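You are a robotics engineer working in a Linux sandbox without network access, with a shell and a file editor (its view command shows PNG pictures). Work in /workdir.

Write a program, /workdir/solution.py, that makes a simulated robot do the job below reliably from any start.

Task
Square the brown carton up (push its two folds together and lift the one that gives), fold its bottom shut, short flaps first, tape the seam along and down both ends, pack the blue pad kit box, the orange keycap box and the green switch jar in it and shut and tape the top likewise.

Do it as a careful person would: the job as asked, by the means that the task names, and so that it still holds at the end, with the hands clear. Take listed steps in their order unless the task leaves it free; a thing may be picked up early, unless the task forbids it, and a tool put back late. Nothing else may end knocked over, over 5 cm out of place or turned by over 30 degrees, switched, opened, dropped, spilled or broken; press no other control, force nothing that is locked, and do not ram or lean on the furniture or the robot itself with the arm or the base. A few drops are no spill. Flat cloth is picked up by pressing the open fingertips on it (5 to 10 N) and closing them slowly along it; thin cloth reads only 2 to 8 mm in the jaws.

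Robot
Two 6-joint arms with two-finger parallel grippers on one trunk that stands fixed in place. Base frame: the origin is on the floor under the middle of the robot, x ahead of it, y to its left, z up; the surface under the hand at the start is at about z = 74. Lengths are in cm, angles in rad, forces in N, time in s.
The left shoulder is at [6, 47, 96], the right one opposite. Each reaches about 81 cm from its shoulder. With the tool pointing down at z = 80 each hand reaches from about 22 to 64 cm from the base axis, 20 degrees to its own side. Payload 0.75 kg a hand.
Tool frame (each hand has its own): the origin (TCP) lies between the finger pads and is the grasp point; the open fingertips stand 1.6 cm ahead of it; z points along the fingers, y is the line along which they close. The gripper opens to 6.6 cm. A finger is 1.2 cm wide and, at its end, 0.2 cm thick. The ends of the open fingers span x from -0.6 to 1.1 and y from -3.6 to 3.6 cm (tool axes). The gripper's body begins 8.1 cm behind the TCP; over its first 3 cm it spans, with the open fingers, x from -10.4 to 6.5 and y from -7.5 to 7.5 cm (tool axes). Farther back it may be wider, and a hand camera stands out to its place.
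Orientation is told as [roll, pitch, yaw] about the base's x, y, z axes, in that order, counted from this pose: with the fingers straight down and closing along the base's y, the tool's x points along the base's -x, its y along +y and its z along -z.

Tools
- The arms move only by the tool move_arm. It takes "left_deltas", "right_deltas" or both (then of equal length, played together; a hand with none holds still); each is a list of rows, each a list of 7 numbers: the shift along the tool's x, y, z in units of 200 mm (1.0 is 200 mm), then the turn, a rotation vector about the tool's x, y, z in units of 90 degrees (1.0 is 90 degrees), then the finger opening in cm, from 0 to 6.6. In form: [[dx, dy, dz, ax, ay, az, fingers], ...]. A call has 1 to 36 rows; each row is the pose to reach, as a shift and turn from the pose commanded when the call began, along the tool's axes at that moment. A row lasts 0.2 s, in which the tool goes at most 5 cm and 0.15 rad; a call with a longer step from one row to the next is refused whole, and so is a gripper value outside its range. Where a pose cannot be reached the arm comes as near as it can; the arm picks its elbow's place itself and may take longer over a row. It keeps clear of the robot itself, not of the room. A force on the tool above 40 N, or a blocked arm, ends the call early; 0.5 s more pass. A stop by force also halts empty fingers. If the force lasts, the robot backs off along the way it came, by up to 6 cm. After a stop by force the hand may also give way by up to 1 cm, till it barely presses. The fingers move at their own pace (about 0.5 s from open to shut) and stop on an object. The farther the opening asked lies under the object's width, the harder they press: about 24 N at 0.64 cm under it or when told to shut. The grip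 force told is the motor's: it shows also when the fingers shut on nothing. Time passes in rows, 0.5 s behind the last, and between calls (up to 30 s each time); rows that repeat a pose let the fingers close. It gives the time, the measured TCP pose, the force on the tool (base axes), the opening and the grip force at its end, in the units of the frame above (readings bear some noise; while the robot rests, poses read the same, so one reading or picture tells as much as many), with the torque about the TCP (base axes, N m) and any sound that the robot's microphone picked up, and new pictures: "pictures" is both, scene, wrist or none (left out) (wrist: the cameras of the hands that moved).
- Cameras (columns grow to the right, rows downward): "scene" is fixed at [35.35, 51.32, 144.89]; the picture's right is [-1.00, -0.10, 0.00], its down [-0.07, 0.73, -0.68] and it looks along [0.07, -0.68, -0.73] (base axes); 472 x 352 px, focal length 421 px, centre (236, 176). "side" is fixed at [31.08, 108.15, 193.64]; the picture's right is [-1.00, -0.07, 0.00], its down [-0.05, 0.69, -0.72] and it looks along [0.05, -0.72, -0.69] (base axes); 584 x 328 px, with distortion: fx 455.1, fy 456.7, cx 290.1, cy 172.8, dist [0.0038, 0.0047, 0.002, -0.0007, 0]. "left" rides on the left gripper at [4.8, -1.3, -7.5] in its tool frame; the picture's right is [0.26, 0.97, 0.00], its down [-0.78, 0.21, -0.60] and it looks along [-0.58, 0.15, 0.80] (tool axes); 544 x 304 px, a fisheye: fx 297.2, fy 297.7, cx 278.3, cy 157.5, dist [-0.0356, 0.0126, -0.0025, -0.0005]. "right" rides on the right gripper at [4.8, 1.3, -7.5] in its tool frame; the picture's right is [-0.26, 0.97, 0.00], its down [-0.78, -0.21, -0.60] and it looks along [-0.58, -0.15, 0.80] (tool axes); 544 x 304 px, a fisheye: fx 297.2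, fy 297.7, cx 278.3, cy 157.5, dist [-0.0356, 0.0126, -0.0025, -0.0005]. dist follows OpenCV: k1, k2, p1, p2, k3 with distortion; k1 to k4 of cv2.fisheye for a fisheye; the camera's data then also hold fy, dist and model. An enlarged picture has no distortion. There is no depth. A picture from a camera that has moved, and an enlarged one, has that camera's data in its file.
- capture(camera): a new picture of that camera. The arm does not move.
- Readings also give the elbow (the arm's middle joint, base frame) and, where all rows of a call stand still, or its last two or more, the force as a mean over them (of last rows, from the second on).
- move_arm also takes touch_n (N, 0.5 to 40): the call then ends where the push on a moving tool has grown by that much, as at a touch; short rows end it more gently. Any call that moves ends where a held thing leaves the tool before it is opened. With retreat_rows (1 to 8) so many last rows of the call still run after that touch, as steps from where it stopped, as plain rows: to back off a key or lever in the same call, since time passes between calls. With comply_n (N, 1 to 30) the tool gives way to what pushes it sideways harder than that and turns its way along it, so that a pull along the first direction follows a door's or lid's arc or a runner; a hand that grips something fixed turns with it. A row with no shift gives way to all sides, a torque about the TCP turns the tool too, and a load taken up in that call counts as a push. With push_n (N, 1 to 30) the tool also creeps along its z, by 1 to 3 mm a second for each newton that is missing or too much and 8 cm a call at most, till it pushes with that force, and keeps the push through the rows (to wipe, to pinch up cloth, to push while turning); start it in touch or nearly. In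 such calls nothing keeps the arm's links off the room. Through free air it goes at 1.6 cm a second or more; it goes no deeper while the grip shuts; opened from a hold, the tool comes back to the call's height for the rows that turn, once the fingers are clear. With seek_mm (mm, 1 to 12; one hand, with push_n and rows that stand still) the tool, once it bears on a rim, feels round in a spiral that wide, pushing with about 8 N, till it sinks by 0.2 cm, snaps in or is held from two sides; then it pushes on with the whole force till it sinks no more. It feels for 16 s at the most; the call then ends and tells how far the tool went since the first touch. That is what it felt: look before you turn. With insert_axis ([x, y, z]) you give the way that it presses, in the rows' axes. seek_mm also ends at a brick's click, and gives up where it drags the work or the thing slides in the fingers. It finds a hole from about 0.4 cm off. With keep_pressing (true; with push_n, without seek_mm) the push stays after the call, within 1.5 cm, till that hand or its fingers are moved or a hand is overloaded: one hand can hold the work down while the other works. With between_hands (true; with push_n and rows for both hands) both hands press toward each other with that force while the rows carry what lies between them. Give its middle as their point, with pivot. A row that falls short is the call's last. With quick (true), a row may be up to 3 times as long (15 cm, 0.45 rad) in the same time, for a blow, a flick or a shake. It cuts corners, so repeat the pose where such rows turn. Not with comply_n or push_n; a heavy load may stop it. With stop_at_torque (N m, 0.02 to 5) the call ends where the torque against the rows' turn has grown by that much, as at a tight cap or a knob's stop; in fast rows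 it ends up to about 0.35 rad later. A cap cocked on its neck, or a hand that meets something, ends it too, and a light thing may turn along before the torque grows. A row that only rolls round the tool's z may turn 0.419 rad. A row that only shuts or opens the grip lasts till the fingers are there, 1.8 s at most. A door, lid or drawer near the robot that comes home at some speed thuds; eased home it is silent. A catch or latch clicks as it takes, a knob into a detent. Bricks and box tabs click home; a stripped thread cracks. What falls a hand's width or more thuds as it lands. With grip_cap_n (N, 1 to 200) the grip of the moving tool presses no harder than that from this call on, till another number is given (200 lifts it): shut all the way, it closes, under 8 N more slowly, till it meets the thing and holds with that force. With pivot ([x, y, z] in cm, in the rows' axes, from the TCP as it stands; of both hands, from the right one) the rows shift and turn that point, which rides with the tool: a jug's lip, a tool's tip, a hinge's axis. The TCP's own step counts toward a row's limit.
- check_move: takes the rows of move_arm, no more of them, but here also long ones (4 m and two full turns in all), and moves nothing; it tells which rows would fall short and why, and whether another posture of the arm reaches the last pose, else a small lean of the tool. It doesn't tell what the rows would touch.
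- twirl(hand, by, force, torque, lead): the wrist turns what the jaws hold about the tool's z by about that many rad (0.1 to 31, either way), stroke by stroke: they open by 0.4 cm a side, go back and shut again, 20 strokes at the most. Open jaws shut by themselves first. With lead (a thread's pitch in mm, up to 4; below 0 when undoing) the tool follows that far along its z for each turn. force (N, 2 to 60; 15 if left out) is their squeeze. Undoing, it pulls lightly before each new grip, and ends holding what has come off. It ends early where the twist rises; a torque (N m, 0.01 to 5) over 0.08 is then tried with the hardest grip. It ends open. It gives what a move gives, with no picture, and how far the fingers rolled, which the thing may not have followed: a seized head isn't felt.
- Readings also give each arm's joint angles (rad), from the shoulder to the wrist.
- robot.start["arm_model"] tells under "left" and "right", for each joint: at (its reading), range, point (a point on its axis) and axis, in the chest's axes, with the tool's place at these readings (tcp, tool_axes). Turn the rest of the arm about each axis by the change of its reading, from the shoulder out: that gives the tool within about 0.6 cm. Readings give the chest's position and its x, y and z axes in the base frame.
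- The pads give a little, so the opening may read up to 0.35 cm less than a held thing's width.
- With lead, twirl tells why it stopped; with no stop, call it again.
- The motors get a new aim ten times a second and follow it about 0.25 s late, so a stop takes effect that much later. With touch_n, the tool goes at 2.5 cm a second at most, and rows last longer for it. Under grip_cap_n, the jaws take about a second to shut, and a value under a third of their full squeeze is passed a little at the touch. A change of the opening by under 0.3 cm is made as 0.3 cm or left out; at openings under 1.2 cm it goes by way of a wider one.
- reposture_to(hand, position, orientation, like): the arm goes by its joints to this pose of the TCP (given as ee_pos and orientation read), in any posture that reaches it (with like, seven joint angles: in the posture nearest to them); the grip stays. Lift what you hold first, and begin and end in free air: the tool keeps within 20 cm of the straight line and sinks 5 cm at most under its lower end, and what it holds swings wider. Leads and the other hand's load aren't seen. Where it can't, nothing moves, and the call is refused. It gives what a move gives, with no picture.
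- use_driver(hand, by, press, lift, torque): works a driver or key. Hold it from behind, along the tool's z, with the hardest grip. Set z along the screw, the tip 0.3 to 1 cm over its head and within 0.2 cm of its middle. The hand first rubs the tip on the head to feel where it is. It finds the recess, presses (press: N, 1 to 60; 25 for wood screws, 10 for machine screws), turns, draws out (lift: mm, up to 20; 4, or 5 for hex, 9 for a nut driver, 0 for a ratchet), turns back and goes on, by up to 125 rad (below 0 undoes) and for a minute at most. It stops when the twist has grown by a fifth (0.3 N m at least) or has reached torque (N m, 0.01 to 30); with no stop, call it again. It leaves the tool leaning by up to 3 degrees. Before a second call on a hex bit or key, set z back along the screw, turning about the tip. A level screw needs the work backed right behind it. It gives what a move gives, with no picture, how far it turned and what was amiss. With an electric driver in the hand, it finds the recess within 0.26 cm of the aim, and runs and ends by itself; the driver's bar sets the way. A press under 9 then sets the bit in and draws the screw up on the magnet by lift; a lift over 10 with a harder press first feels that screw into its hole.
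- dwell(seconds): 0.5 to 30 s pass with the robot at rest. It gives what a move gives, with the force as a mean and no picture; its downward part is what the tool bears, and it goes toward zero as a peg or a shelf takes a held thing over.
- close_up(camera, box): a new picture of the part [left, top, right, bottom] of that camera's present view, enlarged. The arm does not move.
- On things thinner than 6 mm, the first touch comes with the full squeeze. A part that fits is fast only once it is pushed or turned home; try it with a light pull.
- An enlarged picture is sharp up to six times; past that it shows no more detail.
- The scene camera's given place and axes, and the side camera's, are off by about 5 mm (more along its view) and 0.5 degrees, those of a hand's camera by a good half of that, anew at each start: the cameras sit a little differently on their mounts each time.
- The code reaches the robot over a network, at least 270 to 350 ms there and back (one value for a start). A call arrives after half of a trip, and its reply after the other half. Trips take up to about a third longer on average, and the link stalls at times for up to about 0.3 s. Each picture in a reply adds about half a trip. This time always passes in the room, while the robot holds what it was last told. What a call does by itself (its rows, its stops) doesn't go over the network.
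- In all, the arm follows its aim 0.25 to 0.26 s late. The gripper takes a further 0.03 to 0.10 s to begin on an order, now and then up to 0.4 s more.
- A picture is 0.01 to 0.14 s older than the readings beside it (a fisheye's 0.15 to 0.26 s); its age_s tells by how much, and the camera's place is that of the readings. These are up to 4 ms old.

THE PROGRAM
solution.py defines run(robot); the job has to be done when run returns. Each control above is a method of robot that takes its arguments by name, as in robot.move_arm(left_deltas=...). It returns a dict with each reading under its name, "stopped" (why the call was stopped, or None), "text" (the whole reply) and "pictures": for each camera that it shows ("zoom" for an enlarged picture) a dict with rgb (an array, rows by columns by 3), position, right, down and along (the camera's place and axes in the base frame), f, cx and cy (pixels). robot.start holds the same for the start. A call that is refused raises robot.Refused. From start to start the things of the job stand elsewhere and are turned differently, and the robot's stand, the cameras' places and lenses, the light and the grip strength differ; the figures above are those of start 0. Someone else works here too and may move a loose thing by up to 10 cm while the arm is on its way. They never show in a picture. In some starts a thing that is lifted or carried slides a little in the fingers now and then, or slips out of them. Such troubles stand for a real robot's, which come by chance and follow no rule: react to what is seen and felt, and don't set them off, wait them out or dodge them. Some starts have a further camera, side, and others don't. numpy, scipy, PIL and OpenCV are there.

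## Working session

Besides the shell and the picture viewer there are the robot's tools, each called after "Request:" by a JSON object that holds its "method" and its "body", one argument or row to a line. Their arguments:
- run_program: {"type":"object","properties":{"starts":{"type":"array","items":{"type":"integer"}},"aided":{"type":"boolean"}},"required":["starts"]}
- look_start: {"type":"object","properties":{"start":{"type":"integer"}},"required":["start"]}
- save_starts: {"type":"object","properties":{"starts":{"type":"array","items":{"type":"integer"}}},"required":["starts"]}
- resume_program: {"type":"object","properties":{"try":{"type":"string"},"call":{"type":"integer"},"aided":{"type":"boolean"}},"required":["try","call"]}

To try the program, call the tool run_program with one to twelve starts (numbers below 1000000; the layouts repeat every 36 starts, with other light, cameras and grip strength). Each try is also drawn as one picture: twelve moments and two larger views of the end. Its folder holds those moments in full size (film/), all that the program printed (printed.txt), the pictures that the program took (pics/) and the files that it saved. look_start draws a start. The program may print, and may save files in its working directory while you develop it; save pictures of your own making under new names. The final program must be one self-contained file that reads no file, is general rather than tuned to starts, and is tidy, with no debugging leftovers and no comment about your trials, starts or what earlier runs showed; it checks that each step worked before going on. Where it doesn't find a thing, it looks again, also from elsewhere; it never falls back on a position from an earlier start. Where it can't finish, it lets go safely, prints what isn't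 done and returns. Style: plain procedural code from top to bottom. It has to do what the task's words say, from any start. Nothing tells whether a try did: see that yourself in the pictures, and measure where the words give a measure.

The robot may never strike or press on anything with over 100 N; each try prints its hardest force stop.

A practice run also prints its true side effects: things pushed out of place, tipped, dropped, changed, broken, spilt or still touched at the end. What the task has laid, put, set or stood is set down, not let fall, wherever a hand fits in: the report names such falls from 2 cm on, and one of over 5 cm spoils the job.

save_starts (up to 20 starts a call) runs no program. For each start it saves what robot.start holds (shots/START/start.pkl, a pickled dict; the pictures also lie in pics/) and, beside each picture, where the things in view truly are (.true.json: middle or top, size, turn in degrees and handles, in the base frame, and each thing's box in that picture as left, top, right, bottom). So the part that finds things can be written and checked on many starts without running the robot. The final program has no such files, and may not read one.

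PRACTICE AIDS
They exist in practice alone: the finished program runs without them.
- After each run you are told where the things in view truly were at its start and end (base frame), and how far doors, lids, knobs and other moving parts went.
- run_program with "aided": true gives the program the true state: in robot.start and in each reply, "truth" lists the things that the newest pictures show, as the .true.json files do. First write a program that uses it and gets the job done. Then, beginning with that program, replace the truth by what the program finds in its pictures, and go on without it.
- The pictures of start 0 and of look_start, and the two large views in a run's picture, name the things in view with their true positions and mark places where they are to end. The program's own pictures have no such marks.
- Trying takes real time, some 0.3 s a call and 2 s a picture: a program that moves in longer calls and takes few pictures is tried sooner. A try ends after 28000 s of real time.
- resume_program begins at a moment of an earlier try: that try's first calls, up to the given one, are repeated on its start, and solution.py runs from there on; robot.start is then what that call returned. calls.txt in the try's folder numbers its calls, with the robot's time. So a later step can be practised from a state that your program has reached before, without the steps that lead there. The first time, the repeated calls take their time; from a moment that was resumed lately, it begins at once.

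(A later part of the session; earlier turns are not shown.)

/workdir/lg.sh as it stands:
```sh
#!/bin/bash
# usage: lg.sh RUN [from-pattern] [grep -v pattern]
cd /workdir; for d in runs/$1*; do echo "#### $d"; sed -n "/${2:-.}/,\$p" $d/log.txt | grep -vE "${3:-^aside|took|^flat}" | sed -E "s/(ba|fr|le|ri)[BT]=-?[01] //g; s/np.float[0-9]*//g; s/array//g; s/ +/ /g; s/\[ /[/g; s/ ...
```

```bash
cd /workdir; ./lg.sh 073 . 'XXX|^ *err'
```

```text
#### runs/073_start112
resumed 069_start112 == hover call 460 t=723
 TEXT 462 heard: rip
 TEXT 463 heard: rip
 wall e=[1.8 -0.5 -0.5] F=[12 6 -0] roller [12.7 0.6 -6.6 -1.3 12.1] box [0.1 0.1 0 ]
 rips 8.7 1.1 1 0
 wall e=[1.7 -0.4 -0.2] F=[13 7 1] roller [12.8 1.6 -6.5 -2.7 14 ] box [0.1 0.1 0 ]
 rips 8 1.5 0 0
 TEXT 474 heard: rip
 TEXT 475 heard: rip
 wall e=[2 -0.5 0 ] F=[14 7 0] roller [12.6 1 -6.4 -3.9 13.9] box [0.2 0 0 ]
 TEXT 478 heard: rip, rip
 rips 7.6 0.4 1 2
 TEXT 479 heard: rip
 on e=[0.3 -0.1 2.6] F=[1 -2 8] roller [10.8 1.1 1 -3.8 13.9] box [0.2 0 0.2]
 #1 front [9.7 0.9 1.3 -2 12.6] share 0.46 err [-1.1 -0.1 0.3 1.8 -1.2]
 TEXT 487 heard: rip
 along e=[0.5 0 2.4] F=[6 4 11] roller [7.2 0.5 1 -3.7 19.6] box [0.2 0 0.2]
 TEXT 491 heard: rip, rip, rip
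 along e=[0.6 0 2.4] F=[5 4 10] roller [-4.9 -0.4 1 -1.7 19.6] box [0.1 0.2 0.2]
 TEXT 494 heard: rip, rip, rip
 TEXT 499 heard: rip
 wall e=[-2.5 -0.4 -0.1] F=[-8 2 -0] roller [-12.7 -1.2 -5.7 3.8 69 ] box [1.9 1 4.3]
 TEXT 502 heard: rip
 rips -8.8 -0.4 1 1
 wall e=[-2.7 -0.5 -0.2] F=[-9 2 0] roller [-12.7 -2.6 -5.7 3.6 69.1] box [2.1 1 4.3]
 rips -8.3 -1.7 0 0
 TEXT 510 heard: rip
 wall e=[-2.9 -0.5 -0.2] F=[-8 2 0] roller [-12.8 0.1 -6.1 3 68.5] box [2.4 1 4.3]
 TEXT 514 heard: rip
 rips -8 0.9 0 1
 wall e=[-3 -0.4 -0.2] F=[-8 2 1] roller [-12.8 -1.6 -6.2 4.2 67.9] box [2.9 1.1 4.2]
 rips -7.2 -0.4 0 0
 wall e=[-2.7 -0.4 -0.1] F=[-9 2 1] roller [-12.9 -4 -6.2 7.6 67.1] box [3.3 1.2 4.9]
 rips -6.8 -2 0 0
 TEXT 528 heard: rip
 wall e=[-2.9 -0.4 -0.3] F=[-8 0 1] roller [-12.9 -1.5 -6.8 9.7 65.8] box [3.3 1.2 4.9]
 rips -6.5 1.2 0 0
 TEXT 533 heard: rip
 TEXT 534 heard: snap
 #1 gun (([58 , -61.7]), -5) err [-0.2 -0.1] -2
 #2 standing [38.8 -5 -15.5 87.1 90 90 90 90 ] share 0.83
 marks 0.83 23 23 23 24 | 81 79 80 80 81 81 81 77 73 71 69 67 64 62 59 56 52 48 43 38 56 76 76 76 | 76 72 71 67
missing []
```

```bash
cd /workdir; ls; wc src/*.py; cat build.py
```

```text
__pycache__
alld.sh
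build.py
calib.py
cstat.py
dev.py
dm.py
dry.py
e1.py
e2.py
e3.py
ed.py
last.sh
lg.sh
lib.py
mont.py
pics
rect.py
reg.py
runs
scan.py
search.py
search2.py
search3.py
shots
snd.py
solution.py
src
start0
t1.py
t10.py
t11.py
t12.py
t13.py
t14.py
t15.py
t16.py
t17.py
t18.py
t19.py
t2.py
t20.py
t21.py
t22.py
t23.py
t24.py
t25.py
t3.py
t30.py
t31.py
t32.py
t4.py
t5.py
t6.py
t7.py
t8.py
t9.py
t9b.py
topview.py
tp.sh
v
vt.py
   299   1559  11238 src/a_motion.py
   288   2454  16687 src/b_find.py
   148   1118   7887 src/b_truth.py
   246   1861  14068 src/b_vision.py
  1001   7038  48227 src/c_job.py
    38    135   1200 src/d_main.py
    72    570   4000 src/devhead.py
    21    102    763 src/t_probe.py
    14    115    729 src/t_x.py
  2127  14952 104799 total
import sys
parts=sys.argv[1:] or ['a_motion','b_vision','b_find','devhead','b_truth','c_job','d_main']
open('/workdir/solution.py','w').write(''.join(open(f'/workdir/src/{p}.py').read() for p in parts))
```

```bash
cd /workdir; cat src/a_motion.py
```

```text
import cv2
import numpy as np
from scipy.optimize import least_squares
from scipy.spatial import ConvexHull
from scipy.spatial.transform import Rotation as Rot

TABLE = 74.0
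OPEN = 6.6
HANDS = ('left', 'right')
SIDE = {'left': 1, 'right': -1}
UP = np.array([0.0, 0.0, 1.0])
DOWN_AXES = np.diag([-1.0, 1.0, -1.0])
LAG = np.array([0.0045, 0.007, 0.008, 0.003, 0.002, 0.002])
LOW = np.array([-3.05, -1.815, 0.035, -3.05, 0.0, -3.05])
HIGH = np.array([3.05, 1.22, 3.1, 3.05, 2.2, 3.05])
REACH = 58.5
HAND_HULL = np.array([(x, y, z) for x in (-6, -11.3) for y in (-2.2, 2.2) for z in (-9.5, -13.8)]
                     + [(x, y, z) for x in (-2, 2) for y in (-7.5, 7.5) for z in (-8.1, -11.3)]
                     + [(6.3, y, z) for y in (-2, 2) for z in (-7.3, -9.4)] + [(0, 0, 1.6)])
LENGTH, WIDTH, WALL, FLAP, BOARD, LID = 22.0, 15.0, 10.1, 7.7, 0.35, 1.0
ITEMS = {'blue pad kit box': (13.0, 5.4, 3.8), 'orange keycap box': (12.0, 4.8, 2.6), 'green switch jar': (5.0, 5.0, 4.5)}
GUN_GRIP, GUN_ROLL, GUN_ROLLER = np.array([(-5.3, -1.75, 0), (3.55, 0.9, 0), (14.1, -5.0, 0)])
S = {}


class Failed(Exception):
    """A step that could not be done."""


def need(ok, what):
    if not ok:
        raise Failed(what)


# ---------------------------------------------------------------- geometry

def vec(*a):
    return np.array(a, float)


def unit(v):
    v = np.asarray(v, float)
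    return v / np.linalg.norm(v)


def at(p, z):
    return vec(p[0], p[1], z)


def sin(deg):
    return np.sin(np.radians(deg))


def cos(deg):
    return np.cos(np.radians(deg))


def tan(deg):
    return np.tan(np.radians(deg))


def way(deg):
    return vec(cos(deg), sin(deg), 0)


def heading(v):
    return np.degrees(np.arctan2(v[1], v[0]))


def wrap(deg, period=360):
    return (deg + period / 2) % period - period / 2


def turn(axis, deg):
    return Rot.from_rotvec(unit(axis) * np.radians(deg)).as_matrix()


def axes(z, x):
    z = unit(z)
    y = unit(np.cross(z, x))
    return np.column_stack([np.cross(y, z), y, z])


def tip(p, r, g=None, y=0.0):
    """The way point that puts the fingers' end, y across from their middle, at p."""
    return p - r @ vec(0.4, y, 1.6), r, g


def blend(a, b, t):
    return a[0] + t * (b[0] - a[0]), a[1] @ Rot.from_rotvec(t * Rot.from_matrix(a[1].T @ b[1]).as_rotvec()).as_matrix()


def gap(a, b):
    return np.linalg.norm(a[0] - b[0]), Rot.from_matrix(a[1].T @ b[1]).magnitude()


# ---------------------------------------------------------------- arms

def shoulder(hand):
    return vec(6, 47 * SIDE[hand], 96)


def forward(hand, q):
    """The tool's pose at these angles of waist, shoulder, elbow, forearm, wrist and tool."""
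    base = Rot.from_euler('Z', -SIDE[hand] * q[0])
    fore = base * Rot.from_euler('Y', q[1] + q[2] - np.pi / 2)
    m = (fore * Rot.from_euler('XYX', [-SIDE[hand] * q[3], q[4], -SIDE[hand] * q[5]])).as_matrix()
    upper = (base * Rot.from_euler('Y', q[1] + 0.196)).apply(vec(0, 0, 30.58))
    return shoulder(hand) + upper + fore.apply(vec(30, 0, 0)) + 20 * m[:, 0], np.column_stack([-m[:, 2], m[:, 1], m[:, 0]])


def stretch(hand, p, r):
    return np.linalg.norm(p - 20 * r[:, 2] - shoulder(hand))


def joints(hand, p, r):
    w = p - 20 * r[:, 2] - shoulder(hand)
    az = np.arctan2(w[1], w[0])
    a, b = 30.58, 30.0
    d = min(np.linalg.norm(w), a + b - 1e-3)
    lean = np.pi / 2 - np.arcsin(unit(w)[2]) - np.arccos((a * a + d * d - b * b) / (2 * a * d))
    bend = np.pi - np.arccos((a * a + b * b - d * d) / (2 * a * b))
    fore = Rot.from_euler('ZY', [az, lean + bend - np.pi / 2]).as_matrix()
    q = Rot.from_matrix(fore.T @ np.column_stack([r[:, 2], r[:, 1], -r[:, 0]])).as_euler('XYX')
    return vec(-SIDE[hand] * az, lean - 0.196, bend + 0.196, -SIDE[hand] * q[0], q[1], -SIDE[hand] * q[2])


def reachable(hand, p, r, margin=0.1):
    q, hull = joints(hand, p, r), p + HAND_HULL @ r.T
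    off_platform = np.all((hull[:, 0] > 21) | (hull[:, 2] > 85))
    return bool(stretch(hand, p, r) <= REACH and off_platform and np.all((q > LOW + margin) & (q < HIGH - margin)))


def within_reach(hand, p, r):
    """The pose, leant toward the arm's shoulder as far as it has to be."""
    axis = np.cross(UP, shoulder(hand) - p)
    return next((p, turn(axis, lean) @ r) for lean in range(0, 41, 2) if stretch(hand, p, turn(axis, lean) @ r) < REACH or lean == 40)


def pose(hand):
    return reading(S['reply'], hand)


def reading(reply, hand):
    return vec(*reply[hand + '_ee_pos']), Rot.from_euler('xyz', reply[hand + '_orientation']).as_matrix() @ DOWN_AXES


def opening(hand):
    return S['reply'][hand + '_opening']


def lead(hand, p, r):
    """The command that brings the soft arm to this pose: each joint is led by the lag of its friction."""
    q = joints(hand, p, r)
    S['sense'][hand] = np.clip(S['sense'][hand] + (q - joints(hand, *S['aim'][hand])) / 0.003, -1, 1)
    S['aim'][hand] = (p, r)
    a, b = forward(hand, q), forward(hand, q + LAG * S['sense'][hand] + S['bias'][hand])
    S['cmd'][hand] = (p + b[0] - a[0], b[1] @ a[1].T @ r)
    return S['cmd'][hand]


def move(left=None, right=None, step=3.0, spin=0.11, **options):
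    """Plays way points (position, axes, opening; None keeps a value) in step; tells why it stopped, if it did."""
    paths = {h: p if isinstance(p, list) else [p] for h, p in zip(HANDS, (left, right)) if p is not None}
    rows = {h: [] for h in paths}
    last = {h: (*S['aim'][h], S['grip'][h]) for h in paths}
    for i in range(max(map(len, paths.values()))):
        goal = {}
        for h, path in paths.items():
            point = (*path[min(i, len(path) - 1)], None)
            goal[h] = tuple(last[h][k] if point[k] is None else point[k] for k in range(3))
        gaps = np.max([gap(last[h], goal[h]) for h in paths], axis=0)
        n = int(max(1, np.ceil(gaps[0] / step - 1e-6), np.ceil(gaps[1] / spin - 1e-6)))
        for h in paths:
            rows[h] += [(*blend(last[h], goal[h], k / n), goal[h][2]) for k in range(1, n + 1)]
        last = goal
    for i in range(0, max(map(len, rows.values())), 36):
        deltas = {h + '_deltas': [] for h in paths}
        for h in paths:
            p0, r0 = S['cmd'][h]
            for p, r, S['grip'][h] in rows[h][i:i + 36]:
                before, goal = S['cmd'][h], lead(h, p, r)
                p, r = S['cmd'][h] = blend(before, goal, 1 / max(1, *(gap(before, goal) / vec(4.8, 0.146))))
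                row = np.r_[r0.T @ (p - p0) / 20, Rot.from_matrix(r0.T @ r).as_rotvec() / (np.pi / 2), S['grip'][h]]
                deltas[h + '_deltas'].append(row.tolist())
        reply = S['reply'] = S['robot'].move_arm(**deltas, **options)
        S['rips'] += reply['text'].count(' rip')
        if reply['stopped'] or 'out of reach' in reply['text']:
            for h in paths:
                S['aim'][h], S['sense'][h] = pose(h), np.zeros(6)
                lead(h, *pose(h))
            return reply['stopped'] or 'out of reach'
    return None


def shifted(hand, by, g=None):
    p, r = S['aim'][hand]
    return p + by, r, g


def fingers(g, hands, **options):
    move(**{h: [(None, None, g)] * 2 for h in hands}, **options)


def wait(seconds):
    while seconds > 0:
        S['reply'] = S['robot'].dwell(seconds=float(np.clip(seconds, 0.5, 30)))
        seconds -= 30


def swing(hand, p, r, g=None):
    """A path through free air on which the joints turn evenly."""
    a, b = joints(hand, *S['aim'][hand]), joints(hand, p, r)
    return [(*forward(hand, a + t * (b - a)), g) for t in np.linspace(0, 1, 7)[1:]]


def travel(**goals):
    """Goes through free air, and goes on where only the arm's reach has held it back."""
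    for _ in range(3):
        stopped = move(**{h: swing(h, *goal) for h, goal in goals.items()}, step=3.8)
        if stopped != 'out of reach' or all(gap(pose(h), goal)[0] < 2 for h, goal in goals.items()):
            break
    return stopped


def reposture(hand, p, r):
    """Goes by the joints; afterwards the commanded pose is known exactly."""
    S['aim'][hand], S['sense'][hand] = (p, r), np.zeros(6)
    p, r = lead(hand, p, r)
    try:
        S['reply'] = S['robot'].reposture_to(hand=hand, position=p.tolist(), like=np.insert(joints(hand, p, r), 2, 0).tolist(),
                                             orientation=Rot.from_matrix(r @ DOWN_AXES).as_euler('xyz').tolist())
    except S['robot'].Refused:
        S['aim'][hand] = pose(hand)
        lead(hand, *pose(hand))


def settle(hands=HANDS):
    """In free air: trims each arm's sag until it rests where it is aimed."""
    for _ in range(3):
        off = [h for h in hands if gap(pose(h), S['aim'][h])[0] > 0.15]
        if not off:
            return
        for h in off:
            miss = np.clip(joints(h, *S['aim'][h]) - joints(h, *pose(h)), -0.015, 0.015) * vec(1, 1, 1, 0, 1, 0)
            back = miss * S['sense'][h] < 0
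            S['bias'][h] = np.clip(S['bias'][h] + np.where(back, 0.5, 0.9) * miss, -0.04, 0.04)
            S['sense'][h] = np.where(back & (abs(miss) > 0.002), np.sign(miss), S['sense'][h])
        move(**{h: (None, None) for h in off})


def held_up(hand):
    """How far the hand is kept above its aim."""
    return pose(hand)[0][2] - S['aim'][hand][0][2]


def bear_down(hands, press, most=3.5):
    """Lowers the hands in small steps until they no longer follow and are kept up by press; tells whether they are."""
    lag = dict.fromkeys(hands, 0.5)
    for _ in range(int(most / 0.25)):
        before = {h: pose(h)[0][2] for h in hands if held_up(h) - lag[h] < press}
        if not before or move(**{h: shifted(h, -0.25 * UP) for h in before}):
            return True
        lag.update({h: held_up(h) for h in before if before[h] - pose(h)[0][2] > 0.13})
    return False


def go_clear(**goals):
    """Lifts the hands above everything on the table and takes them, open, to these poses."""
    low = {h: within_reach(h, at(S['aim'][h][0], 104), S['aim'][h][1]) for h in goals if S['aim'][h][0][2] < 103}
    if low:
        move(**low)
    travel(**{h: (*goal, OPEN) for h, goal in goals.items()})
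    for h in goals:
        reposture(h, *goals[h])


def rest(*hands):
    go_clear(**{h: (vec(27, 30 * SIDE[h] - 3, 108), axes(-UP, way(150 * SIDE[h]))) for h in hands})


def look_pose(hand, eye, target):
    """The pose that has the hand's camera at eye, with the target between its open fingers."""
    place, lens = S['mount'][hand]
    r = axes(target - eye, -UP) @ axes(lens[:, 2] - 0.14 * lens[:, 1], vec(1, 0, 0)).T
    return eye - r @ place, r


def begin(robot):
    S.update(robot=robot, reply=robot.start, cmd={}, aim={}, grip={}, sense={}, mount={}, white={}, items={}, flaws=[], rips=0)
    S['bias'] = dict.fromkeys(HANDS, vec(0, -0.002, -0.006, 0, 0, 0))
    S['error'] = dict.fromkeys(HANDS + ('scene',), np.zeros(6))
    S['doubt'] = dict.fromkeys(HANDS, vec(2.5, 2.5, 2.5, 0.4, 0.4, 0.4)) | {'scene': np.full(6, 0.3)}
    for h in HANDS:
        (p, r), picture = pose(h), robot.start['pictures'][h]
        S['mount'][h] = (r.T @ (picture['position'] - p), r.T @ np.column_stack([picture[k] for k in ('right', 'down', 'along')]))
    for h in HANDS:
        S['grip'][h] = float(np.clip(opening(h), 0, OPEN))
        reposture(h, pose(h)[0], DOWN_AXES)
```

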